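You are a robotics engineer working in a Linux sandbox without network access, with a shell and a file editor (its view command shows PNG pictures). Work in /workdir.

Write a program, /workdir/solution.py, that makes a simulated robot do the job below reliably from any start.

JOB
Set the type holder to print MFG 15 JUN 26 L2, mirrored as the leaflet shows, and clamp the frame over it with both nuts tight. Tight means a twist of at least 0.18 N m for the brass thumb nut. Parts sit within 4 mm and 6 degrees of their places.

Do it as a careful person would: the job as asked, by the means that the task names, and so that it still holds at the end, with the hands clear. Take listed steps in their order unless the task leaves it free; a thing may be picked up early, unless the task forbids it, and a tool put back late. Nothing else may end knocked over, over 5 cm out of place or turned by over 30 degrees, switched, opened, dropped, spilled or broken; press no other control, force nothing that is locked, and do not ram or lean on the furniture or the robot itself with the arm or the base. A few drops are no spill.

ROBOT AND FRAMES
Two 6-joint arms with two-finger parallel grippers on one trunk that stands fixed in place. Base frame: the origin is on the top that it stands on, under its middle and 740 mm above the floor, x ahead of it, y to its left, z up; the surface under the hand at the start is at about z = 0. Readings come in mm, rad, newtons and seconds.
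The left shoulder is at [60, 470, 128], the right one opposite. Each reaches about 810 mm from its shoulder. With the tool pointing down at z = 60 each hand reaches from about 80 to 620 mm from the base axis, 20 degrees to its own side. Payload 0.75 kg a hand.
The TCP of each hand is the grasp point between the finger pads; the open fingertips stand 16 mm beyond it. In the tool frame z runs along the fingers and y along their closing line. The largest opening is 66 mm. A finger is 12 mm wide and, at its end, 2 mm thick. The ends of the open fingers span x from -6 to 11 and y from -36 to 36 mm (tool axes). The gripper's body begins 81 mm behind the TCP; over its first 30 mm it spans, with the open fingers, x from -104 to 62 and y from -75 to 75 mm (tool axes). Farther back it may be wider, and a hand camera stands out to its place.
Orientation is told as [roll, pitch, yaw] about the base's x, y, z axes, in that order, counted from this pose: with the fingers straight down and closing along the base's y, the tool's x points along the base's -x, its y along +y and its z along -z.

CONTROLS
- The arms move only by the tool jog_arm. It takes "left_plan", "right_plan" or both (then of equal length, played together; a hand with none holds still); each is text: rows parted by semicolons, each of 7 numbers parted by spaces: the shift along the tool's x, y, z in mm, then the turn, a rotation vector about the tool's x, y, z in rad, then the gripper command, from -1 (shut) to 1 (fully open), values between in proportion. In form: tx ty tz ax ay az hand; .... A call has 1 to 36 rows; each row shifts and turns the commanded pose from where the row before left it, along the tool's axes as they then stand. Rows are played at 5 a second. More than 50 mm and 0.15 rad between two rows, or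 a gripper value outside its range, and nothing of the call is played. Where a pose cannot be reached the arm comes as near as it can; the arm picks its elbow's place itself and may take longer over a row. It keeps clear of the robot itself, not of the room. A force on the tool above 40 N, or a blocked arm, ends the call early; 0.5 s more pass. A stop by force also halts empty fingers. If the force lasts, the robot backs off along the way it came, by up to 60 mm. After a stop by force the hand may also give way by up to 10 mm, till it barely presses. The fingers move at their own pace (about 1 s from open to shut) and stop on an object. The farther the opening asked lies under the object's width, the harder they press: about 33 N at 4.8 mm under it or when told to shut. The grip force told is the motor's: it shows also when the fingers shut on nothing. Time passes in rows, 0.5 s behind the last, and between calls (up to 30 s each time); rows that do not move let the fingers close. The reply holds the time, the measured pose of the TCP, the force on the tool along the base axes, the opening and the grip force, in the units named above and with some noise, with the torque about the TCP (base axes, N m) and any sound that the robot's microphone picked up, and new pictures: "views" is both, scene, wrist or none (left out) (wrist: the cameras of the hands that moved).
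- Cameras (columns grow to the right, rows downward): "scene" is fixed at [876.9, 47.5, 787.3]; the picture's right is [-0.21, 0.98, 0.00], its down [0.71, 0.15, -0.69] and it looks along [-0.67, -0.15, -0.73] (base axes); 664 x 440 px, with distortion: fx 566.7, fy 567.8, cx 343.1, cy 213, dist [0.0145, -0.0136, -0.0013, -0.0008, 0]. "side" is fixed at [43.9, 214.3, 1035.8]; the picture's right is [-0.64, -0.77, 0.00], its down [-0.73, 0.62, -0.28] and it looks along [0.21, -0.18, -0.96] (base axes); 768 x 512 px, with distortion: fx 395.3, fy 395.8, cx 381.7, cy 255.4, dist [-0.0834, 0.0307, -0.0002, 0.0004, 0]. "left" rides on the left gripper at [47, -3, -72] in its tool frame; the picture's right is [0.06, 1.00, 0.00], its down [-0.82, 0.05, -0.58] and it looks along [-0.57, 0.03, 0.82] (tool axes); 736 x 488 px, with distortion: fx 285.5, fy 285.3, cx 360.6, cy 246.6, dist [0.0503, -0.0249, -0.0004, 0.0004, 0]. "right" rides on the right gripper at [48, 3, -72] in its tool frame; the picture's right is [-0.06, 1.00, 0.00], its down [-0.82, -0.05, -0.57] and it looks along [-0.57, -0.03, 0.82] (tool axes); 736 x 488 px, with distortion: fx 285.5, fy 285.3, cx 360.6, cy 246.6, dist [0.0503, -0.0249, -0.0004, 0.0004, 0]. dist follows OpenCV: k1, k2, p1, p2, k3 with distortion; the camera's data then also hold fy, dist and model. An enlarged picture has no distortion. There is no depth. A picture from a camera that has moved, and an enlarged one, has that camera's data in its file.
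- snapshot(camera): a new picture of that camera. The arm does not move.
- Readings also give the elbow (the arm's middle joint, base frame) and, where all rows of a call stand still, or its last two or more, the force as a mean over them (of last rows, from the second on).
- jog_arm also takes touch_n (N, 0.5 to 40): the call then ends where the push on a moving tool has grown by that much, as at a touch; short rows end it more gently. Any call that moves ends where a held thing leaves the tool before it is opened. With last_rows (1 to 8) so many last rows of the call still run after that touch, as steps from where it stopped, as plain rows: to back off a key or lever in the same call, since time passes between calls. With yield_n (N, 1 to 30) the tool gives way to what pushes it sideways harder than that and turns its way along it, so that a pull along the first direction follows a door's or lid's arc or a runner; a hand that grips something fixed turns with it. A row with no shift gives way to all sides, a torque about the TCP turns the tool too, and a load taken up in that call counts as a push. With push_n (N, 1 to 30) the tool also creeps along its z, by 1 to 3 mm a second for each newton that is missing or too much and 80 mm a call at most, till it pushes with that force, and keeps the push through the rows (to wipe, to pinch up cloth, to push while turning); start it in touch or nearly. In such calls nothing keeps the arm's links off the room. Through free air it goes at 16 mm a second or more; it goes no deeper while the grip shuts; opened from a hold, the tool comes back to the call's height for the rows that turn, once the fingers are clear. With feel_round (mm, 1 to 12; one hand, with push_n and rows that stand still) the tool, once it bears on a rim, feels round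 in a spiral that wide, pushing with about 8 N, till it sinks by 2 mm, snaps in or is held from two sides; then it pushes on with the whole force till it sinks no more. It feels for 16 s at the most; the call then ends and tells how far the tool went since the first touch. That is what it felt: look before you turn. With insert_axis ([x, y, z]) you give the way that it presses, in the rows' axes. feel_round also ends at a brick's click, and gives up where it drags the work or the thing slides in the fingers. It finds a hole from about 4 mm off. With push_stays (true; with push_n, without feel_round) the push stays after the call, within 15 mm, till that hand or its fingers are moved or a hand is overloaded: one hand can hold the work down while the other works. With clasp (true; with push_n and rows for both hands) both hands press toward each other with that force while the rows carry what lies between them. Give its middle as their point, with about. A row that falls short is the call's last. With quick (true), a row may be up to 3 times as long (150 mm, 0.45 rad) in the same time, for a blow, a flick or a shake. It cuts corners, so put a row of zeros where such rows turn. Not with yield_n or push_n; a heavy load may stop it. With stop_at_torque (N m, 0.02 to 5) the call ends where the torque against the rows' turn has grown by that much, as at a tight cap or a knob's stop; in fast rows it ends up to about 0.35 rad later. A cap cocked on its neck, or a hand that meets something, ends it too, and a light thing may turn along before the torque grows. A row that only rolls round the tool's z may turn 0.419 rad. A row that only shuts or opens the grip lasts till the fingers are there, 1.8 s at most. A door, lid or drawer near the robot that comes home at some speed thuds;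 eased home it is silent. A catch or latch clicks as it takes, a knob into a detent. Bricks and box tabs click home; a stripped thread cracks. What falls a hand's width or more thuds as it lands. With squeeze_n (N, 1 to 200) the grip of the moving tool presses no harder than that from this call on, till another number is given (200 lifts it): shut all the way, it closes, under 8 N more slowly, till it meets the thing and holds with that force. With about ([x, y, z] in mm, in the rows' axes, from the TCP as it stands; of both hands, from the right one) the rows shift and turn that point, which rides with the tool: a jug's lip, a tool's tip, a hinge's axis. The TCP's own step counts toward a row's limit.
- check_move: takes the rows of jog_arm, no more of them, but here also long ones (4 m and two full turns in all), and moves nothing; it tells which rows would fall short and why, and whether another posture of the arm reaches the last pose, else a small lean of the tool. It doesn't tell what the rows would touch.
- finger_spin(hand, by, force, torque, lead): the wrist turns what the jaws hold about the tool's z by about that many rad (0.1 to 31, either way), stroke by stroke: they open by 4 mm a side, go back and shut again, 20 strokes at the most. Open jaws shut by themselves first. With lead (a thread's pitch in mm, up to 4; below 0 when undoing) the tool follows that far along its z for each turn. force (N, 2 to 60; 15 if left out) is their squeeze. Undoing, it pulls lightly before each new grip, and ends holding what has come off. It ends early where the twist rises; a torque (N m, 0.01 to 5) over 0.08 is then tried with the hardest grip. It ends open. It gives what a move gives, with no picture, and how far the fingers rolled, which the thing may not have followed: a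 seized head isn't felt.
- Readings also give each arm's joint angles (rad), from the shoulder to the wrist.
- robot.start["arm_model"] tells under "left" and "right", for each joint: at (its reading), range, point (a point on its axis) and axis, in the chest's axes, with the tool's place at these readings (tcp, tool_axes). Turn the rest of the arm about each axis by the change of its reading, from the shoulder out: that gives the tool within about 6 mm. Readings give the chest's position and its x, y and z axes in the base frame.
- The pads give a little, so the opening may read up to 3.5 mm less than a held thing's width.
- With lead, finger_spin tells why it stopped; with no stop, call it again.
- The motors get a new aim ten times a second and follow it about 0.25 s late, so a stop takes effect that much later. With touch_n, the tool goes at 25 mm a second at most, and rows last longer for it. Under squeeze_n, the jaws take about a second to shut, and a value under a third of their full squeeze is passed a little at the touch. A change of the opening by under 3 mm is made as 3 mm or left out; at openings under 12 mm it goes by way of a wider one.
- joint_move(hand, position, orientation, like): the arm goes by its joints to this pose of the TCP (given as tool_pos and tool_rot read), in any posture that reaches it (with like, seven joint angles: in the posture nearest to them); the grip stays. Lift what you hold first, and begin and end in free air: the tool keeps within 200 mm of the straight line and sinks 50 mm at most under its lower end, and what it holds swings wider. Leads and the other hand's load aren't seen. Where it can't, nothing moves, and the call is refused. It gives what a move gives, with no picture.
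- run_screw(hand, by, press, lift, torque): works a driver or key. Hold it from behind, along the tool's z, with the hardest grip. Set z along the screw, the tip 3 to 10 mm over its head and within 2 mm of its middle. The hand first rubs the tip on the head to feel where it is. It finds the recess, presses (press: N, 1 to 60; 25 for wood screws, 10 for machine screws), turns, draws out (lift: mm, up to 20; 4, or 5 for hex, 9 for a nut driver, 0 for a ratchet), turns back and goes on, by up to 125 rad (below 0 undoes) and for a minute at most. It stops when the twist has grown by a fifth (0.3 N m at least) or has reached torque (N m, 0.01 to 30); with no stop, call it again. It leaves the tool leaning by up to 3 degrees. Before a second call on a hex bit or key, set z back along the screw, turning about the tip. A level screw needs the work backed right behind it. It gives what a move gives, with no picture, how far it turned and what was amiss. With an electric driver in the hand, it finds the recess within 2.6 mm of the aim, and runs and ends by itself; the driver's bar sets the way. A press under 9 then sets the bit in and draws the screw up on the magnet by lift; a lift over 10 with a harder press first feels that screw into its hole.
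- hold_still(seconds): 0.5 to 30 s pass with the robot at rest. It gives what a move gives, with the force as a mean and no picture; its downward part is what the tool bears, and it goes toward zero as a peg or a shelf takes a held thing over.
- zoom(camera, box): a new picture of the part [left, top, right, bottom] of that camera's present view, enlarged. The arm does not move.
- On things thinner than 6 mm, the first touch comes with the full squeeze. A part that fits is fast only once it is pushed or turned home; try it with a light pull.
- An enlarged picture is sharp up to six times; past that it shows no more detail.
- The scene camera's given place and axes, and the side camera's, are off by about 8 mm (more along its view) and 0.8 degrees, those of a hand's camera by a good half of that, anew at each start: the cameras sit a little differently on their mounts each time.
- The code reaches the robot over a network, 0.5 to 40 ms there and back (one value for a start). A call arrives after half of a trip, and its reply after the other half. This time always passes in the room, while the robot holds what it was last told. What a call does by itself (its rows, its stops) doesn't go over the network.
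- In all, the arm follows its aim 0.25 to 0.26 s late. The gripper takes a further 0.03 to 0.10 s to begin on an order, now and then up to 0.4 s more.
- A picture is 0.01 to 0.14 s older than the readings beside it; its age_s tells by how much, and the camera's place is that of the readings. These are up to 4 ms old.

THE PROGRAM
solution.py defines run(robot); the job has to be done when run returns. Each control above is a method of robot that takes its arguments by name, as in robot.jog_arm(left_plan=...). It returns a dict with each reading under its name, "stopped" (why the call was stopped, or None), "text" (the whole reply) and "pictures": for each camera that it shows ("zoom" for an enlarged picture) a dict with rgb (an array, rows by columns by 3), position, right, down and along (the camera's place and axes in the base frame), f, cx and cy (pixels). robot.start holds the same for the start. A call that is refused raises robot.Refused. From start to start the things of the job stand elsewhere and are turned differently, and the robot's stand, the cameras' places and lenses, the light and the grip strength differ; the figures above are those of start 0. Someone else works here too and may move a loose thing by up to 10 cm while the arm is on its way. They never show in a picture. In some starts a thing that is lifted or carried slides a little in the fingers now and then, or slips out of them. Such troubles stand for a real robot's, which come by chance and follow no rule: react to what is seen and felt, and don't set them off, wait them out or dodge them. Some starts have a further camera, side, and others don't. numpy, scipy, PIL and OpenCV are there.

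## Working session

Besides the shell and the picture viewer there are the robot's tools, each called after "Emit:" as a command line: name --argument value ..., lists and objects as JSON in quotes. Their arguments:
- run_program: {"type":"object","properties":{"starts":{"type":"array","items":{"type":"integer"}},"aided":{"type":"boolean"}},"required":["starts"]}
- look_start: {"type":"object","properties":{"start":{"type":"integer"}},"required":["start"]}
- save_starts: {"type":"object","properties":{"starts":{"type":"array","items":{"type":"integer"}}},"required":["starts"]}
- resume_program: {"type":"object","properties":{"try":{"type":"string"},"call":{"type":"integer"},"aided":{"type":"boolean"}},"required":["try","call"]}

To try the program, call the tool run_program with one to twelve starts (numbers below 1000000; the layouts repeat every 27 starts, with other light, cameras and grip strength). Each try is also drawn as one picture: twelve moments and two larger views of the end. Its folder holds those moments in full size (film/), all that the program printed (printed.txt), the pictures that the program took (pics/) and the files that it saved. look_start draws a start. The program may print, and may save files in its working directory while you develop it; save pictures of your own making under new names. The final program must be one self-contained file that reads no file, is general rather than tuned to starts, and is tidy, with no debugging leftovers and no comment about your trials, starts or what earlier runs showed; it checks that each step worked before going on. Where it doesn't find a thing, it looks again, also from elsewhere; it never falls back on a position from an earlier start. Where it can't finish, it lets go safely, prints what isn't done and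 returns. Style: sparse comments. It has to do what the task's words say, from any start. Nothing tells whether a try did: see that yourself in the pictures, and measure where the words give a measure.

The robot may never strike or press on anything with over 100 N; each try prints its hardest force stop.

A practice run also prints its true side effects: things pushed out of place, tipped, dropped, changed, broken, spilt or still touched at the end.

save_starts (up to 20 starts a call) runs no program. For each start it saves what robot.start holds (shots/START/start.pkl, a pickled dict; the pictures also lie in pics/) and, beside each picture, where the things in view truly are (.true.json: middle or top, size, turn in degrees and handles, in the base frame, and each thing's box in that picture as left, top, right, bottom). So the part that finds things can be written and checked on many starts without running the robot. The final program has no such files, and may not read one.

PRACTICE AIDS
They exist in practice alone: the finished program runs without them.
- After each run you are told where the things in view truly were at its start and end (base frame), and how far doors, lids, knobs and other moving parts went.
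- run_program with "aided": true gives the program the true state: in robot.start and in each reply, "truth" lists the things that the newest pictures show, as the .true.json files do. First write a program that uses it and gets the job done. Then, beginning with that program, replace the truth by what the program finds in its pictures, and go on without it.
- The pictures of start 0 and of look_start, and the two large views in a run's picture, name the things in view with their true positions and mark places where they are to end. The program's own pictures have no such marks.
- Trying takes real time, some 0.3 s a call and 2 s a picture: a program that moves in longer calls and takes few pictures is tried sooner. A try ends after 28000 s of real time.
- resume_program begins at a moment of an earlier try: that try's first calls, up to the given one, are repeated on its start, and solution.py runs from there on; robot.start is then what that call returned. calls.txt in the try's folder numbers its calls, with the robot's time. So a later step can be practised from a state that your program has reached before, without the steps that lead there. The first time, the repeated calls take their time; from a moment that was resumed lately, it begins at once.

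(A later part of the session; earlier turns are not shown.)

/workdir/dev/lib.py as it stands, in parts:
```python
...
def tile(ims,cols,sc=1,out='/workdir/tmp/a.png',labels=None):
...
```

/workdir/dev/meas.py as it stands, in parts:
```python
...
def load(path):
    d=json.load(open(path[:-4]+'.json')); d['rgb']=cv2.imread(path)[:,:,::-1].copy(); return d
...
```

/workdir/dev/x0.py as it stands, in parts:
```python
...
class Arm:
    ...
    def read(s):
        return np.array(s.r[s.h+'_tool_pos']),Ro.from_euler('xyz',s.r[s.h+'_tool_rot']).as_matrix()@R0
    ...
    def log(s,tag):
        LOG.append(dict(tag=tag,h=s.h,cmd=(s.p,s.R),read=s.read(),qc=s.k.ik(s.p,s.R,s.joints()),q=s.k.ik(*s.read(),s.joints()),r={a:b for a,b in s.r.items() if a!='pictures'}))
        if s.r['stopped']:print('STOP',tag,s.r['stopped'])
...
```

View /workdir/tmp/a.png

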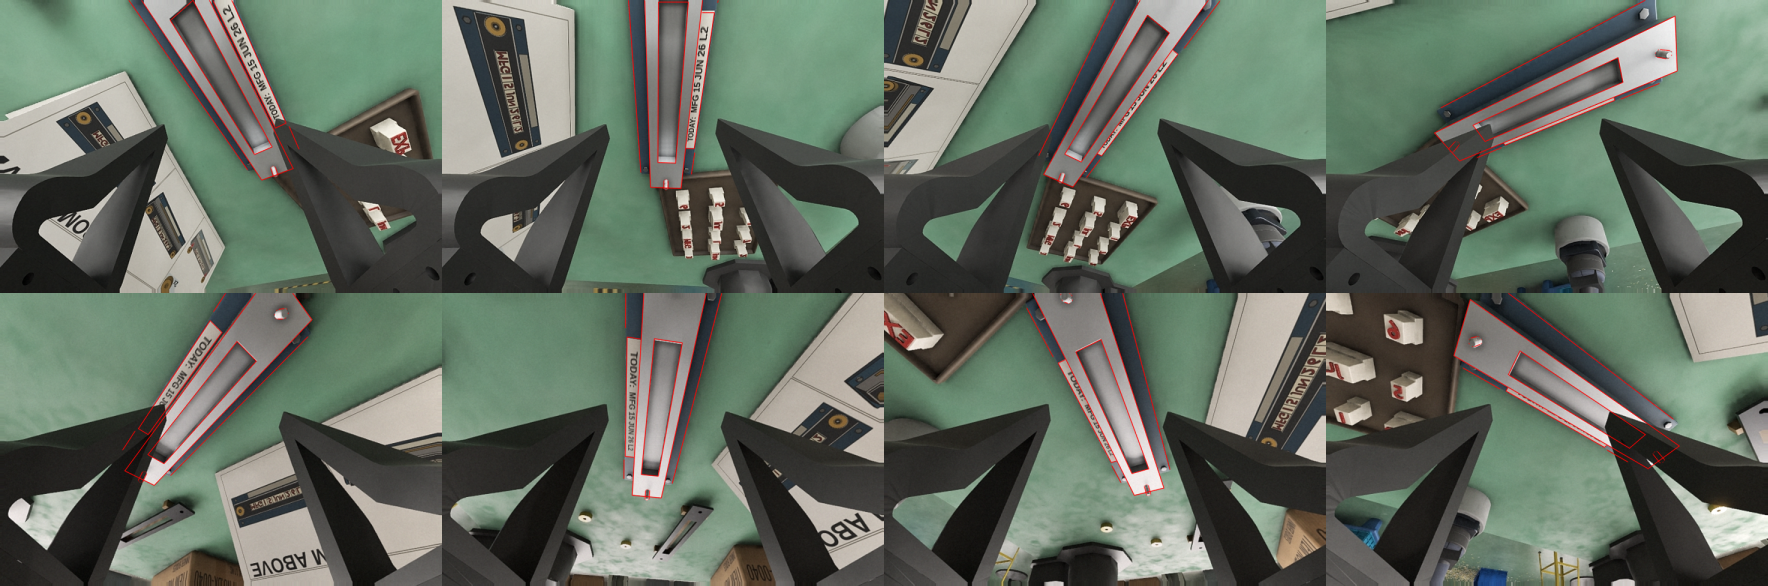

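```bash
cd /workdir; ls; ls src dev runs tmp; cat src/10_geo.py src/20_pic.py src/30_models.py
```

```text
dev
pics
runs
shots
solution.py
src
start0
tmp
dev:
lib.py
m1.py
m2.py
m3.py
m4.py
m5.py
m6.py
m7.py
meas.py
x0.py

runs:
002_start1
004_start0
005_start0
006_start0
007_start0
008_start0

src:
10_geo.py
20_pic.py
30_models.py

tmp:
a.png
ax.pkl
b.png
c.png
cat.py
d0.png
d1.png
d2.png
d3.png
hold.pkl
hold2.pkl
m0.png
m1.png
m2.png
mont.py
p00.png
p01.png
p02.png
p03.png
p04.png
p05.png
p06.png
p07.png
p08.png
p09.png
p10.png
p11.png
p12.png
p13.png
p14.png
p15.png
p16.png
p17.png
p18.png
p19.png
p20.png
p21.png
p22.png
p23.png
p24.png
p25.png
p26.png
p27.png
p28.png
p29.png
p30.png
p31.png
p32.png
p33.png
p34.png
p35.png
p36.png
p37.png
p38.png
p39.png
p40.png
p41.png
p42.png
p43.png
p44.png
p45.png
p46.png
p47.png
p48.png
p49.png
p50.png
p51.png
p52.png
p53.png
"""Sets MFG 15 JUN 26 L2 in the type holder, lays the frame over it and tightens both nuts.

Lengths are in mm and angles in rad; a pose is a 4 x 4 matrix. A part's x runs along the
line of type towards its first word, its y away from the label and its z up.
"""
import cv2
import numpy as np
from scipy.spatial.transform import Rotation

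X, Y, Z = np.eye(3)
FINGERS_DOWN = np.diag([-1.0, 1.0, -1.0])


def rot(vector):
    return cv2.Rodrigues(np.asarray(vector, float))[0]


def rotvec(matrix):
    return Rotation.from_matrix(matrix[:3, :3]).as_rotvec()


def pose(place=(0, 0, 0), turn=np.eye(3)):
    T = np.eye(4)
    T[:3, :3], T[:3, 3] = turn, place
    return T


def flat(x, y, z, yaw):
    return pose((x, y, z), rot(Z * yaw))


def shifted(T, by):
    return pose(T[:3, 3] + by, T[:3, :3])


def inv(T):
    return pose(-T[:3, :3].T @ T[:3, 3], T[:3, :3].T)


def carry(T, points):
    return np.asarray(points, float) @ T[:3, :3].T + T[:3, 3]


def yaw_of(T):
    return np.arctan2(T[1, 0], T[0, 0])


def wrap(angle, period=2 * np.pi):
    return (angle + period / 2) % period - period / 2


def norm(v):
    return float(np.linalg.norm(v))


def unit(v):
    return v / np.maximum(np.linalg.norm(v, axis=-1, keepdims=True), 1e-9)


def upright(axes):
    u, _, v = np.linalg.svd(np.array(axes, float).T)
    return u @ v


def levelling(up):
    """The smallest turn that brings the direction up onto z."""
    axis = np.cross(up, Z)
    return rot(unit(axis) * np.arctan2(norm(axis), up[2]))


class Picture:
    """An undistorted picture, its camera's pose and a mask of what can be seen in it."""

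    def __init__(self, data, camera=None):
        self.K = np.array([[data["f"], 0, data["cx"]], [0, data.get("fy", data["f"]), data["cy"]], [0, 0, 1.0]])
        rgb = np.ascontiguousarray(data["rgb"], np.uint8)
        self.h, self.w = rgb.shape[:2]
        self.free = np.ones((self.h, self.w), np.uint8)
        if data.get("dist") is not None:
            maps = cv2.initUndistortRectifyMap(self.K, np.array(data["dist"], float), None, self.K,
                                               (self.w, self.h), cv2.CV_32FC1)
            rgb = cv2.remap(rgb, *maps, cv2.INTER_CUBIC, borderMode=cv2.BORDER_REPLICATE)
            self.free = cv2.remap(self.free, *maps, cv2.INTER_NEAREST)
        self.rgb = rgb
        self.soft = cv2.GaussianBlur(rgb.astype(np.float32), (0, 0), 0.8)
        self.told = pose(data["position"], upright([data["right"], data["down"], data["along"]]))
        self.camera = self.told if camera is None else camera
        self._distances = None

    @property
    def eye(self):
        return self.camera[:3, 3]

    def pixels(self, points):
        c = carry(inv(self.camera), points)
        return c[..., :2] / np.maximum(c[..., 2:], 1.0) * np.diag(self.K)[:2] + self.K[:2, 2]

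    def on_level(self, pixels, z):
        xy = (np.asarray(pixels, float) - self.K[:2, 2]) / np.diag(self.K)[:2]
        rays = np.concatenate([xy, np.ones_like(xy[..., :1])], -1) @ self.camera[:3, :3].T
        return self.eye + rays * (z - self.eye[2]) / np.minimum(rays[..., 2:], -1e-3)

    def scale(self, point):
        """Pixels to the millimetre at that point."""
        return self.K[0, 0] / max(carry(inv(self.camera), point)[2], 20.0)

    def shows(self, pixels, margin=3, free=None):
        u, v = np.moveaxis(np.rint(np.clip(pixels, -9, 9999)).astype(int), -1, 0)
        inside = (u >= margin) & (v >= margin) & (u < self.w - margin) & (v < self.h - margin)
        free = self.free if free is None else free
        return inside & (free[np.clip(v, 0, self.h - 1), np.clip(u, 0, self.w - 1)] > 0)

    def without(self, *bodies, grow=3):
        """The mask of what can be seen past these convex bodies, each given by its corners."""
        free = self.free.copy()
        for corners in bodies:
            blank(free, cv2.convexHull(np.clip(self.pixels(corners), -5000, 5000).astype(np.int32)), grow)
        return free

    def sample(self, pixels, image=None):
        p = np.asarray(pixels, np.float32)
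        grid = p.reshape(-1, p.shape[-2], 2)
        out = cv2.remap(self.soft if image is None else image, grid, None, cv2.INTER_LINEAR,
                        borderMode=cv2.BORDER_REPLICATE)
        return out.reshape(p.shape[:-1] + out.shape[2:])

    def distances(self):
        """For eight directions, each pixel's distance to an edge that faces that way."""
        if self._distances is None:
            image = cv2.GaussianBlur(self.soft, (0, 0), 0.7)
            gx, gy = cv2.Sobel(image, -1, 1, 0), cv2.Sobel(image, -1, 0, 1)
            best = (gx * gx + gy * gy).argmax(2)[..., None]
            gx, gy = np.take_along_axis(gx, best, 2)[..., 0], np.take_along_axis(gy, best, 2)[..., 0]
            low = float(np.clip(2.5 * np.median(np.hypot(gx, gy)), 10, 24))
            edges = cv2.Canny((gx * 8).astype(np.int16), (gy * 8).astype(np.int16), low * 8, low * 16,
                              L2gradient=True) > 0
            facing = np.arctan2(gy, gx)
            self._distances = np.stack([
                cv2.distanceTransform((~(edges & (abs(wrap(facing - k * np.pi / 8, np.pi)) < 0.33))).astype(np.uint8),
                                      cv2.DIST_L2, 3) for k in range(8)])
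        return self._distances

    def edge_offsets(self, pixels, normals, reach):
        """How far along each normal the likeliest edge lies, and its contrast."""
        steps = np.arange(-reach - 1, reach + 1.01, 0.5)
        line = pixels[:, None] + steps[:, None] * normals[:, None]
        along = (normals[:, ::-1] * [1, -1])[:, None]
        profile = sum(self.sample(line + k * along) for k in (-1.5, 0, 1.5)) / 3
        slope = np.linalg.norm(profile[:, 2:] - profile[:, :-2], axis=2)
        before, here, after, steps = slope[:, :-2], slope[:, 1:-1], slope[:, 2:], steps[2:-2]
        peaks = np.where((here >= before) & (here > after), here, 0)
        pick = np.arange(len(pixels)), (np.sqrt(peaks) * np.exp(-(steps / reach) ** 2)).argmax(1)
        curve = np.minimum(before[pick] - 2 * here[pick] + after[pick], -1e-6)
        return steps[pick[1]] + np.clip(0.25 * (before[pick] - after[pick]) / curve, -0.5, 0.5), peaks[pick]


def blank(mask, outline, grow):
    outline = np.asarray(outline, np.int32).reshape(-1, 1, 2)
    cv2.fillPoly(mask, [outline], 0)
    cv2.polylines(mask, [outline], True, 0, 2 * grow + 1)


class Fit:
    """Fits a part's pose to the edges in a picture.

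    model(eye) gives the part's visible edges for an eye in the part's frame. The pose may
    differ from the guess by about spread: shifts and turns in the part's axes, about pivot.
    """

    def __init__(self, picture, model, guess, spread, pivot=(0, 0, 0), free=None):
        self.picture, self.model, self.spread = picture, model, np.array(spread, float)
        self.free = picture.free if free is None else free
        self.pivot, self.guess = np.array(pivot, float), guess
        self.rng = np.random.default_rng(0)
        self.pose, self.score, self.count, self.error = guess, 0.0, 0, self.spread

    def moved(self, change):
        return self.guess @ pose(self.pivot + change[:3], rot(change[3:])) @ pose(-self.pivot)

    def points(self, change, most, visible=True):
        T, picture = self.moved(change), self.picture
        edges = np.array(self.model(carry(inv(T), picture.eye)), float)
        ends = picture.pixels(carry(T, edges))
        counts = np.clip(np.linalg.norm(ends[:, 1] - ends[:, 0], axis=1) / 4, 1, 80).astype(int)
        which = np.repeat(np.arange(len(edges)), counts)
        share = np.concatenate([(np.arange(n) + 1) / (n + 1) for n in counts])[:, None]
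        along = edges[which, 1] - edges[which, 0]
        points = edges[which, 0] + share * along
        pixels = picture.pixels(carry(T, points))
        tangents = unit(picture.pixels(carry(T, points + 0.01 * unit(along))) - pixels)
        keep = np.flatnonzero(picture.shows(pixels, 4, self.free) | (not visible))
        if len(keep) > most:
            weight = np.cumsum(counts[which[keep]] ** -0.5)
            keep = keep[np.unique(np.searchsorted(weight, (np.arange(most) + 0.5) / most * weight[-1]))]
        return points[keep], pixels[keep], tangents[keep, ::-1] * [1, -1]

    def projected(self, points, changes):
        M = self.picture.K @ inv(self.picture.camera)[:3] @ self.guess
        turns = M[:, :3] @ Rotation.from_rotvec(changes[:, 3:]).as_matrix()
        shifts = (self.pivot + changes[:, :3]) @ M[:, :3].T + M[:, 3]
        c = (points - self.pivot).astype(np.float32) @ turns.transpose(0, 2, 1).astype(np.float32)
        c += shifts[:, None].astype(np.float32)
        return c[..., :2] / np.maximum(c[..., 2:], 1.0)

    def misfit(self, points, normals, changes, cap):
        picture = self.picture
        pixels = self.projected(points, changes)
        u = np.clip(pixels[..., 0] + 0.5, 0, picture.w - 1).astype(int)
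        v = np.clip(pixels[..., 1] + 0.5, 0, picture.h - 1).astype(int)
        facing = np.rint(np.arctan2(normals[:, 1], normals[:, 0]) * 8 / np.pi).astype(int) % 8
        cost = np.minimum(picture.distances()[facing, v, u] / cap, 1)
        hidden = (self.free[v, u] == 0) | (u % (picture.w - 1) == 0) | (v % (picture.h - 1) == 0)
        return np.where(hidden, 0.7, cost).mean(1) + 0.002 * ((changes / self.spread) ** 2).sum(1)

    def search(self, starts=5):
        """Tries a grid of shifts and yaws, follows up the best and refines the winner."""
        points, _, normals = self.points(np.zeros(6), 110)
        if len(points) < 8:
            return self
        probe = self.projected(points, np.vstack([np.zeros(6), np.diag(self.spread) * 0.01]))
        travel = np.linalg.norm(probe[1:] - probe[0], axis=2).mean(1) * 100 + 1e-3
        gridded = [0, 1, 5]
        cap = max(3.0, (np.prod(np.maximum(4 * travel[gridded], 4)) / 6000) ** (1 / 3))
        sides = [np.linspace(-2, 2, 2 * int(2 * travel[k] / cap + 0.5) + 1) * self.spread[k] * (4 * travel[k] >= cap)
                 for k in gridded]
        grid = np.zeros((int(np.prod([len(s) for s in sides])), 6))
        grid[:, gridded] = np.stack(np.meshgrid(*sides), -1).reshape(-1, 3)
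        cost = self.misfit(points, normals, grid, 1.5 * cap)
        step = self.spread * np.minimum(cap / travel, 1)
        found = []
        for _ in range(starts):
            if np.isfinite(cost.min()):
                start = grid[cost.argmin()]
                found.append(self.descend(points, normals, start, step, cap))
                cost[(abs(grid - start) / step).max(1) < 1.7] = np.inf
        return self.refine(min(found, key=lambda f: f[0])[1])

    def descend(self, points, normals, change, step, cap):
        cover = np.diag(step * [1, 1, 1.5, 1.5, 1.5, 1]) ** 2
        for limit in np.geomspace(1.5 * cap, 2.5, 7):
            cloud = np.vstack([change, self.rng.multivariate_normal(change, cover, 250, method="cholesky")])
            cost = self.misfit(points, normals, cloud, limit)
            best = cloud[np.argsort(cost)[:25]]
            change, cover = (best[0] + best.mean(0)) / 2, 1.3 * np.cov(best.T) + 0.1 * cover
        return cost.min(), change

    def refine(self, change=np.zeros(6), reaches=(4, 3, 2, 2)):
        for reach in reaches:
            points, pixels, normals = self.points(change, 500)
            if len(points) < 8:
                return self
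            offsets, contrast = self.picture.edge_offsets(pixels, normals, reach)
            nudges = np.diag([0.1, 0.1, 0.1, 0.002, 0.002, 0.002])
            moves = self.projected(points, change + nudges) - self.projected(points, change - nudges)
            J = (moves * normals).sum(2).T / (2 * np.diag(nudges))
            step, prior = np.zeros(6), np.diag(self.spread ** -2.0)
            for width in (reach / 2, reach / 3, reach / 4, reach / 5):
                weights = np.clip(contrast / 4 - 0.5, 0, 1) / (1 + ((offsets - J @ step) / width) ** 2) ** 2
                H = J.T @ (J * weights[:, None]) + prior
                step = np.linalg.solve(H, J.T @ (weights * offsets) - prior @ change)
            change = change + step
        agree = (abs(offsets - J @ step) < 0.9) & (contrast > 2.5)
        self.change, self.pose, self.error = change, self.moved(change), np.sqrt(np.diag(np.linalg.inv(H)))
        self.score, self.count = float(agree.mean()), int(agree.sum())
        return self


HOLDER_TOP, SLOT_DEPTH, SLOT_END, SLOT_SIDE, STUD_AT, STUD_HEIGHT = 36.0, 12.0, 79.35, 11.45, 112.0, 14.0
FRAME_THICKNESS, FRAME_RESTING = 5.0, 19.0
NUT_RADIUS, NUT_HEIGHT = 13.0, 11.0
CASE_FLOOR, SORT_HEIGHT, FOOT_HEIGHT, FOOT_SIDE, BODY_SIDE, RELIEF = 4.0, 29.0, 12.0, 11.0, 9.0, 1.2
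FINGERTIP = 16.0


def loop(points):
    return list(zip(points, points[1:] + points[:1]))


def rectangle(x0, x1, y0, y1, z):
    return loop([(x0, y0, z), (x1, y0, z), (x1, y1, z), (x0, y1, z)])


def arc(x, y, z, radius, middle=0.0, half=np.pi, pieces=16):
    """Short tangents to a level circle."""
    angles = middle + half * ((2 * np.arange(pieces) + 1) / pieces - 1)
    out = np.stack([np.cos(angles), np.sin(angles), 0 * angles], 1)
    along = np.cross(Z, out) * radius * 0.1
    return list(zip((x, y, z) + radius * out - along, (x, y, z) + radius * out + along))


def cylinder(eye, x, y, bottom, top, radius, pieces=8):
    """The outline of an upright cylinder."""
    towards = np.arctan2(eye[1] - y, eye[0] - x)
    half = np.arccos(min(radius / max(np.hypot(eye[0] - x, eye[1] - y), 1e-6), 1))
    edges = arc(x, y, top, radius, towards + np.pi, np.pi - half, pieces)
    if half > 0.8:
        edges += arc(x, y, bottom, radius, towards, half, pieces)
        for angle in (towards - half, towards + half):
            side = np.array([x + radius * np.cos(angle), y + radius * np.sin(angle), 0])
            edges.append((side + Z * bottom, side + Z * top))
    return edges


def block(x0, x1, y0, y1, z0, z1):
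    return np.array([(x, y, z) for x in (x0, x1) for y in (y0, y1) for z in (z0, z1)], float)


def holder_body(eye):
    """The holder without its slot; the origin is the middle of its top."""
    edges = rectangle(-126, 126, -22, 22, 0)
    near, far = (eye[1] + (side - eye[1]) * (1 + 27.9 / max(eye[2], 1)) for side in (-22, 22))
    if near > -37:
        edges.append(((-75, -38, -27.9), (75, -38, -27.9)))
    if near > -34:
        edges += [((x, -38, -27.9), (x, min(near - 1, -24), -27.9)) for x in (-75, 75)]
    if near > -23:
        edges.append(((-75, -24, -27.9), (75, -24, -27.9)))
    if near > -39:
        level = -36 if eye[1] < -40 else -28.5
        edges += [((s * 82, -39.8, level), (s * 124, -39.8, level)) for s in (-1, 1)]
    if far < 38:
        level = -36 if eye[1] > 40 else -28.5
        edges.append(((-124, 39.8, level), (124, 39.8, level)))
    return edges


def holder_edges(eye):
    edges = holder_body(eye) + rectangle(-SLOT_END, SLOT_END, -SLOT_SIDE, SLOT_SIDE, 0)
    for x in (-STUD_AT, STUD_AT):
        edges += cylinder(eye, x, 0, 0, STUD_HEIGHT - 0.2, 2.9, 3)
    return edges


def frame_edges(eye):
    """The origin is the middle of the frame's top."""
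    edges = rectangle(-126, 126, -20, 20, 0) + rectangle(-80.5, 80.5, -9.35, 9.35, 0)
    for side in (-1, 1):
        edges += arc(side * STUD_AT, 0, 0, 3.8, pieces=8)
        if side * eye[1] > 20 + 0.1 * eye[2]:
            edges.append(((-126, side * 20, -4.8), (126, side * 20, -4.8)))
    return edges


def finger_edges(opening):
    def edges(eye):
        out = []
        for side in (-1, 1):
            y = opening / 2 + FP[2]
            out += [((FP[0], side * y, FINGERTIP), (FP[1], side * y, FINGERTIP)),
                    ((FP[1], side * y, FINGERTIP), (FP[1] + FP[4] * 45, side * (y + FP[7] * 45), FINGERTIP - 45)),
                    ((FP[0], side * (y + FP[3]), FINGERTIP), (FP[0] + FP[5] * 22, side * (y + FP[3] + FP[6] * 22), FINGERTIP - 22))]
        return out
    return edges


FP = [6, -6, 0, 1.5, 0, 0.4, 0.4, 0]
```

```bash
cd /workdir; cat dev/x0.py dev/lib.py dev/m7.py; cat solution.py | head -150
```

```text
import numpy as np, cv2, time, os, pickle
from scipy.spatial.transform import Rotation as Ro
np.set_printoptions(precision=2,suppress=True,linewidth=200)
R0=np.diag([-1.,1,-1])
def rot(v): return cv2.Rodrigues(np.asarray(v,float))[0]
def rvec(R): return Ro.from_matrix(R).as_rotvec()
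def down(yaw,tilt=0.): return rot([0,0,yaw])@R0@rot([0,tilt,0])
class Kin:
    def __init__(s,m,chest):
        k=[0,1,3,4,5,6]
        s.at=np.array(m['at'])[k]; s.pt=np.array(m['point'])[k]+chest
        s.ax=np.array(m['axis'])[k]; s.ax/=np.linalg.norm(s.ax,axis=1)[:,None]
        s.p=np.array(m['tcp'])+chest; u,_,v=np.linalg.svd(np.array(m['tool_axes']).T); s.R=u@v
    def fk(s,q,jac=False):
        R=np.eye(3);t=np.zeros(3);A=[];P=[]
        for a,p,d in zip(s.ax,s.pt,q-s.at):
            A.append(R@a);P.append(R@p+t)
            r=rot(a*d); t=t+R@(p-r@p); R=R@r
        p=R@s.p+t
        if jac:
            A=np.array(A);return p,R@s.R,np.vstack([np.cross(A,p-np.array(P)).T,A.T])
        return p,R@s.R
    def ik(s,p,R,q):
        q=np.array(q,float)
        for _ in range(30):
            a,B,J=s.fk(q,True)
            d=np.linalg.solve(J,np.r_[p-a,rvec(R@B.T)])
            q+=d*min(1,0.3/max(1e-9,abs(d).max()))
            if abs(d).max()<1e-7:break
        return q
LOG=[]
class Arm:
    def __init__(s,robot,h):
        s.robot,s.h=robot,h; s.r=robot.start
        s.k=Kin(robot.start['arm_model'][h],np.array([0,0,127.8]))
        s.p,s.R=s.read(); s.g=1
    def read(s):
        return np.array(s.r[s.h+'_tool_pos']),Ro.from_euler('xyz',s.r[s.h+'_tool_rot']).as_matrix()@R0
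    def joints(s): return np.array(s.r[s.h+'_joint angles'])[[0,1,3,4,5,6]]
    def play(s,poses,g=None,tag='',**k):
        if g is not None:s.g=g
        out=[]
        for p,R in poses:
            out.append(' '.join('%.5f'%v for v in [*(s.R.T@(p-s.p)),*rvec(s.R.T@R),s.g]))
            s.p,s.R=p,R
        k.setdefault('views','none')
        s.r=s.robot.jog_arm(**{s.h+'_plan':';'.join(out)},**k)
        s.log(tag)
        return s.r
    def log(s,tag):
        LOG.append(dict(tag=tag,h=s.h,cmd=(s.p,s.R),read=s.read(),qc=s.k.ik(s.p,s.R,s.joints()),q=s.k.ik(*s.read(),s.joints()),r={a:b for a,b in s.r.items() if a!='pictures'}))
        if s.r['stopped']:print('STOP',tag,s.r['stopped'])
    def go(s,p,R,g=None,step=35,rs=0.13,**k):
        p=np.array(p,float);rv=rvec(s.R.T@R)
        n=int(max(1,np.ceil(np.linalg.norm(p-s.p)/step),np.ceil(np.linalg.norm(rv)/rs)))
        return s.play([(s.p+(p-s.p)*i/n,s.R@rot(rv*i/n)) for i in range(1,n+1)],g,**k)
    def zoom(s,box,tag=''):
        r=s.robot.zoom(camera=s.h,box=box);s.log('zoom '+tag);LOG[-1]['pic']=r['pictures']['zoom'];return r['pictures']['zoom']
    def snap(s,tag=''):
        r=s.robot.snapshot(camera=s.h);s.log('snap '+tag);LOG[-1]['pic']=r['pictures'][s.h];return r['pictures'][s.h]
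def save(): pickle.dump(LOG,open('log.pkl','wb'))
import glob,pickle,json,sys,time
for _f in sorted(glob.glob('/workdir/src/*.py')): exec(compile(open(_f).read(),_f,'exec'))
np.set_printoptions(precision=2,suppress=True,linewidth=200)
def loadpic(path):
    d=json.load(open(path[:-4]+'.json')); d['rgb']=cv2.imread(path)[:,:,::-1].copy(); return d
def readpose(r,h): return pose(r[h+'_tool_pos'],Rotation.from_euler('xyz',r[h+'_tool_rot']).as_matrix()@FINGERS_DOWN)
def overlay(pic,items,im=None,col=(0,0,255)):
    if im is None:
        im=pic.rgb[:,:,::-1].copy()
    for model,T in items:
        for e in np.array(model(carry(inv(T),pic.eye)),float):
            P=carry(T,e[0]+(e[1]-e[0])*np.linspace(0,1,8)[:,None]);P=P[carry(inv(pic.camera),P)[:,2]>5]
            if len(P)>1: cv2.polylines(im,[np.round(np.clip(pic.pixels(P),-3000,3000)*16).astype(np.int32)],False,col,1,cv2.LINE_AA,4)
    return im
def tile(ims,cols,sc=1,out='/workdir/tmp/a.png',labels=None):
    ims=[cv2.resize(i,None,fx=sc,fy=sc,interpolation=cv2.INTER_AREA if sc<1 else cv2.INTER_CUBIC) for i in ims]
    H=max(i.shape[0] for i in ims);W=max(i.shape[1] for i in ims);rows=(len(ims)+cols-1)//cols
    c=np.zeros((rows*H,cols*W,3),np.uint8)
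    for k,i in enumerate(ims):
        i=np.ascontiguousarray(i)
        if labels: cv2.putText(i,str(labels[k]),(3,14),0,0.45,(0,255,255),1)
        c[k//cols*H:k//cols*H+i.shape[0],k%cols*W:k%cols*W+i.shape[1]]=i
    cv2.imwrite(out,c)
exec(open('dev/lib.py').read())
from scipy.optimize import least_squares
L=pickle.load(open('runs/008_start0/log.pkl','rb')); E=[e for e in L if 'pic' in e]
AX={};ims=[]
for h,idx in (('right',range(4,9)),('left',range(15,20))):
    Ps=[];Rr=[]
    for i in idx:
        e=E[i];pic=Picture(e['pic']);pic.free&=cv2.erode((cv2.blur(pic.rgb,(5,5)).max(2)>75).astype(np.uint8),np.ones((7,7)))
        G=flat(292,-46,33,-np.pi/2);t=time.time()
        f=Fit(pic,holder_edges,G,[8,8,4,.04,.04,.05],pivot=carry(inv(G),e['read'][0])).search()
        print(h,i,'%.2f %d t%.2f'%(f.score,f.count,time.time()-t),f.change[:3],np.degrees(f.change[3:]),f.error[:3],np.degrees(f.error[3:]))
        ims.append(overlay(pic,[(holder_edges,f.pose)]))
        Ps.append(inv(pic.camera)@f.pose);Rr.append(e['read'])
    Mt=inv(readpose(e['r'],h))@pic.told;t0,M=Mt[:3,3],Mt[:3,:3]
    A=[];b=[]
    for T,(p,Q) in zip(Ps,Rr):
        R,t=T[:3,:3],T[:3,3]
        A.append(np.c_[R.T@M.T[:,:2],-np.eye(3)]);b.append(R.T@t+rot([0,0,np.pi/2])@p+R.T@M.T[:,2]*t0[2])
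    x,*_=np.linalg.lstsq(np.vstack(A),np.concatenate(b),rcond=None);print('cam in tool',-x[:2],'given',t0,'res',np.vstack(A)@x-np.concatenate(b))
    ax=rotvec(Ps[0][:3,:3]@Ps[-1][:3,:3].T);print('axis in tool (deg)',np.degrees(M@ax/np.linalg.norm(ax)))
    AX[h]=pose(np.r_[-x[:2],t0[2]],M)
pickle.dump(AX,open('tmp/ax.pkl','wb'))
tile(ims[1:5]+ims[6:],4,0.6)
import numpy as np, cv2, time, os, pickle
from scipy.spatial.transform import Rotation as Ro
np.set_printoptions(precision=2,suppress=True,linewidth=200)
R0=np.diag([-1.,1,-1])
def rot(v): return cv2.Rodrigues(np.asarray(v,float))[0]
def rvec(R): return Ro.from_matrix(R).as_rotvec()
def down(yaw,tilt=0.): return rot([0,0,yaw])@R0@rot([0,tilt,0])
class Kin:
    def __init__(s,m,chest):
        k=[0,1,3,4,5,6]
        s.at=np.array(m['at'])[k]; s.pt=np.array(m['point'])[k]+chest
        s.ax=np.array(m['axis'])[k]; s.ax/=np.linalg.norm(s.ax,axis=1)[:,None]
        s.p=np.array(m['tcp'])+chest; u,_,v=np.linalg.svd(np.array(m['tool_axes']).T); s.R=u@v
    def fk(s,q,jac=False):
        R=np.eye(3);t=np.zeros(3);A=[];P=[]
        for a,p,d in zip(s.ax,s.pt,q-s.at):
            A.append(R@a);P.append(R@p+t)
            r=rot(a*d); t=t+R@(p-r@p); R=R@r
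        p=R@s.p+t
        if jac:
            A=np.array(A);return p,R@s.R,np.vstack([np.cross(A,p-np.array(P)).T,A.T])
        return p,R@s.R
    def ik(s,p,R,q):
        q=np.array(q,float)
        for _ in range(30):
            a,B,J=s.fk(q,True)
            d=np.linalg.solve(J,np.r_[p-a,rvec(R@B.T)])
            q+=d*min(1,0.3/max(1e-9,abs(d).max()))
            if abs(d).max()<1e-7:break
        return q
LOG=[]
class Arm:
    def __init__(s,robot,h):
        s.robot,s.h=robot,h; s.r=robot.start
        s.k=Kin(robot.start['arm_model'][h],np.array([0,0,127.8]))
        s.p,s.R=s.read(); s.g=1
    def read(s):
        return np.array(s.r[s.h+'_tool_pos']),Ro.from_euler('xyz',s.r[s.h+'_tool_rot']).as_matrix()@R0
    def joints(s): return np.array(s.r[s.h+'_joint angles'])[[0,1,3,4,5,6]]
    def play(s,poses,g=None,tag='',**k):
        if g is not None:s.g=g
        out=[]
        for p,R in poses:
            out.append(' '.join('%.5f'%v for v in [*(s.R.T@(p-s.p)),*rvec(s.R.T@R),s.g]))
            s.p,s.R=p,R
        k.setdefault('views','none')
        s.r=s.robot.jog_arm(**{s.h+'_plan':';'.join(out)},**k)
        s.log(tag)
        return s.r
    def log(s,tag):
        LOG.append(dict(tag=tag,h=s.h,cmd=(s.p,s.R),read=s.read(),qc=s.k.ik(s.p,s.R,s.joints()),q=s.k.ik(*s.read(),s.joints()),r={a:b for a,b in s.r.items() if a!='pictures'}))
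        if s.r['stopped']:print('STOP',tag,s.r['stopped'])
    def go(s,p,R,g=None,step=35,rs=0.13,**k):
        p=np.array(p,float);rv=rvec(s.R.T@R)
        n=int(max(1,np.ceil(np.linalg.norm(p-s.p)/step),np.ceil(np.linalg.norm(rv)/rs)))
        return s.play([(s.p+(p-s.p)*i/n,s.R@rot(rv*i/n)) for i in range(1,n+1)],g,**k)
    def zoom(s,box,tag=''):
        r=s.robot.zoom(camera=s.h,box=box);s.log('zoom '+tag);LOG[-1]['pic']=r['pictures']['zoom'];return r['pictures']['zoom']
    def snap(s,tag=''):
        r=s.robot.snapshot(camera=s.h);s.log('snap '+tag);LOG[-1]['pic']=r['pictures'][s.h];return r['pictures'][s.h]
def save(): pickle.dump(LOG,open('log.pkl','wb'))
def proj(d,P):
    c=np.array([d['right'],d['down'],d['along']])@(np.array(P)-d['position']);return np.array([d['f']*c[0]/c[2]+d['cx'],d['f']*c[1]/c[2]+d['cy']])
def box(c,w):
    h=w*488/736;l=np.clip(c[0]-w/2,0,736-w);t=np.clip(c[1]-h/2,0,488-h);return [int(l),int(t),int(l+w),int(t+h)]
def run(robot):
    L,Rr=Arm(robot,'left'),Arm(robot,'right')
    T=robot.start['truth']
    Rr.go([250,-300,260],down(0.0));Rr.snap('surv')
    Rr.go([220,-200,150],down(0.5))
    for g in (1,0.2,-0.45): Rr.go(Rr.p,Rr.R,g);Rr.go(Rr.p,Rr.R);Rr.snap('fing')
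    Rr.go([290,-60,130],down(np.pi/2),1)
    for y in (0.4,1.0,1.57,2.1,2.7):
        Rr.go([290,-60,130],down(y));Rr.snap('roll')
    Rr.go([260,-358,100],down(0.6));p=Rr.snap('nut');Rr.zoom(box(proj(p,[260,-358,11]),200),'nut')
    Rr.go([260,-358,45],down(0.6),0.3);p=Rr.snap('nut');Rr.zoom(box(proj(p,[260,-358,11]),260),'nut')
    Rr.go([365,-340,110],down(1.38),1);Rr.snap('frame')
    Rr.go([365,-340,55],down(1.38),0.7);Rr.snap('frame')
    Rr.go([280,-400,260],down(0.4))
    L.go([290,0,200],down(-1.57))
    for y in (-0.4,-1.0,-1.57,-2.1,-2.7):
        L.go([290,0,130],down(y));L.snap('roll')
    L.go([200,200,230],down(0));L.snap('surv')
    L.go([300,400,150],down(-0.5))
    for g in (1,0.2,-0.45): L.go(L.p,L.R,g);L.go(L.p,L.R);L.snap('fing')
    L.go(L.p,L.R,0.2)
    sorts=[(t['name'],t['centre']) for t in T if t['name'].endswith('type')]+[('figure seven type',[126,220,19])]
    for n,c in sorts:
        R=down(np.radians(-81));c=np.array([c[0],c[1],34.])
        L.go(c+[0,0,50]-25*R[:,0],R);p=L.snap('sort '+n);L.zoom(box(proj(p,c),200),'sort '+n)
    for n,c in sorts[:3]:
        R=down(np.radians(-81),-0.25);c=np.array([c[0],c[1],34.])
        L.go(c+[8,0,35],R);p=L.snap('near '+n);L.zoom(box(proj(p,c-[0,0,15]),260),'near '+n)
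    save()
```

View /workdir/start0/pics/000_scene.png

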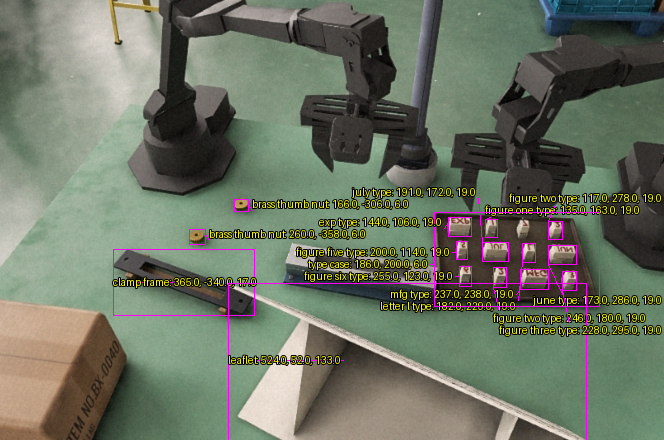

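```bash
cd /workdir; cat tmp/cat.py; python3 - <<'E'
exec(open('dev/lib.py').read())
L=pickle.load(open('runs/008_start0/log.pkl','rb')); E=[e for e in L if 'pic' in e]
tile([E[i]['pic']['rgb'][:,:,::-1].copy() for i in (21,23,24,25,48,49)],2,1)
E
cat shots/0/pics/*scene.true.json | head -60
```

```text
import sys,cv2,numpy as np
# usage: cat.py out cols scale files...
out,cols,sc=sys.argv[1],int(sys.argv[2]),float(sys.argv[3])
ims=[]
for f in sys.argv[4:]:
    rot=f.endswith(':r')
    if rot:f=f[:-2]
    im=cv2.imread(f)
    if rot: im=im[::-1,::-1].copy()
    im=cv2.resize(im,None,fx=sc,fy=sc,interpolation=cv2.INTER_AREA if sc<1 else cv2.INTER_CUBIC)
    cv2.putText(im,f.split('/')[-1][:-4],(3,14),0,0.5,(0,255,255),1)
    ims.append(im)
H=max(i.shape[0] for i in ims);W=max(i.shape[1] for i in ims)
rows=(len(ims)+cols-1)//cols
c=np.zeros((rows*H,cols*W,3),np.uint8)
for k,i in enumerate(ims): c[k//cols*H:k//cols*H+i.shape[0],k%cols*W:k%cols*W+i.shape[1]]=i
cv2.imwrite(out,c)
{"time_s": 0.0, "things": [{"name": "mfg type", "centre": [237.0, 238.0, 19.0], "size": [36.0, 22.0, 30.0], "yaw": -81.0, "tilt": 0, "foot_top_z": [4.0, 34.0], "box": [520, 269, 548, 289]}, {"name": "figure one type", "centre": [135.0, 163.0, 19.0], "size": [14.0, 22.0, 30.0], "yaw": -81.0, "tilt": 0, "foot_top_z": [4.0, 34.0], "box": [485, 219, 497, 237]}, {"name": "figure five type", "centre": [200.0, 114.0, 19.0], "size": [14.0, 22.0, 30.0], "yaw": -81.0, "tilt": 0, "foot_top_z": [4.0, 34.0], "box": [456, 241, 467, 259]}, {"name": "june type", "centre": [173.0, 286.0, 19.0], "size": [36.0, 22.0, 30.0], "yaw": -81.0, "tilt": 0, "foot_top_z": [4.0, 34.0], "box": [548, 245, 576, 264]}, {"name": "figure two type", "centre": [117.0, 278.0, 19.0], "size": [14.0, 22.0, 30.0], "yaw": -81.0, "tilt": 0, "foot_top_z":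 [4.0, 34.0], "box": [548, 221, 562, 239]}, {"name": "figure six type", "centre": [255.0, 123.0, 19.0], "size": [14.0, 22.0, 30.0], "yaw": -81.0, "tilt": 0, "foot_top_z": [4.0, 34.0], "box": [459, 266, 471, 286]}, {"name": "letter l type", "centre": [182.0, 229.0, 19.0], "size": [14.0, 22.0, 30.0], "yaw": -81.0, "tilt": 0, "foot_top_z": [4.0, 34.0], "box": [522, 243, 535, 262]}, {"name": "figure two type", "centre": [246.0, 180.0, 19.0], "size": [14.0, 22.0, 30.0], "yaw": -81.0, "tilt": 0, "foot_top_z": [4.0, 34.0], "box": [493, 267, 506, 287]}, {"name": "clamp frame", "centre": [365.0, -340.0, 17.0], "size": [252.0, 40.0, 5.0], "yaw": -101.0, "tilt": 0, "foot_top_z": [14.0, 19.0], "box": [113, 249, 254, 315]}, {"name": "brass thumb nut", "centre": [166.0, -306.0, 6.0], "size": [26.0, 26.0, 11.0], "yaw": 48.0, "tilt": 0, "foot_top_z": [0.0, 11.0], "box": [234, 199, 248, 211]}, {"name": "brass thumb nut", "centre": [260.0, -358.0, 6.0], "size": [26.0, 26.0, 11.0], "yaw": 91.0, "tilt": 0, "foot_top_z": [0.0, 11.0], "box": [189, 229, 205, 244]}, {"name": "leaflet", "centre": [524.0, 52.0, 133.0], "size": [420.0, 193.0, 265.0], "yaw": -105.0, "tilt": 0, "foot_top_z": [0.0, 265.0], "box": [228, 283, 586, 441]}, {"name": "july type", "centre": [191.0, 172.0, 19.0], "size": [36.0, 22.0, 30.0], "yaw": -81.0, "tilt": 0, "foot_top_z": [4.0, 34.0], "box": [482, 242, 508, 261]}, {"name": "type case", "centre": [186.0, 200.0, 6.0], "size": [260.0, 190.0, 12.0], "yaw": -81.0, "tilt": 0, "foot_top_z": [0.0, 12.0], "box": [434, 212, 599, 306]}, {"name": "exp type", "centre": [144.0, 106.0, 19.0], "size": [36.0, 22.0, 30.0], "yaw": -81.0, "tilt": 0, "foot_top_z": [4.0, 34.0], "box": [448, 217, 471, 236]}, {"name": "figure three type", "centre": [228.0, 295.0, 19.0], "size": [14.0, 22.0,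 30.0], "yaw": -81.0, "tilt": 0, "foot_top_z": [4.0, 34.0], "box": [562, 271, 576, 290]}]}
```

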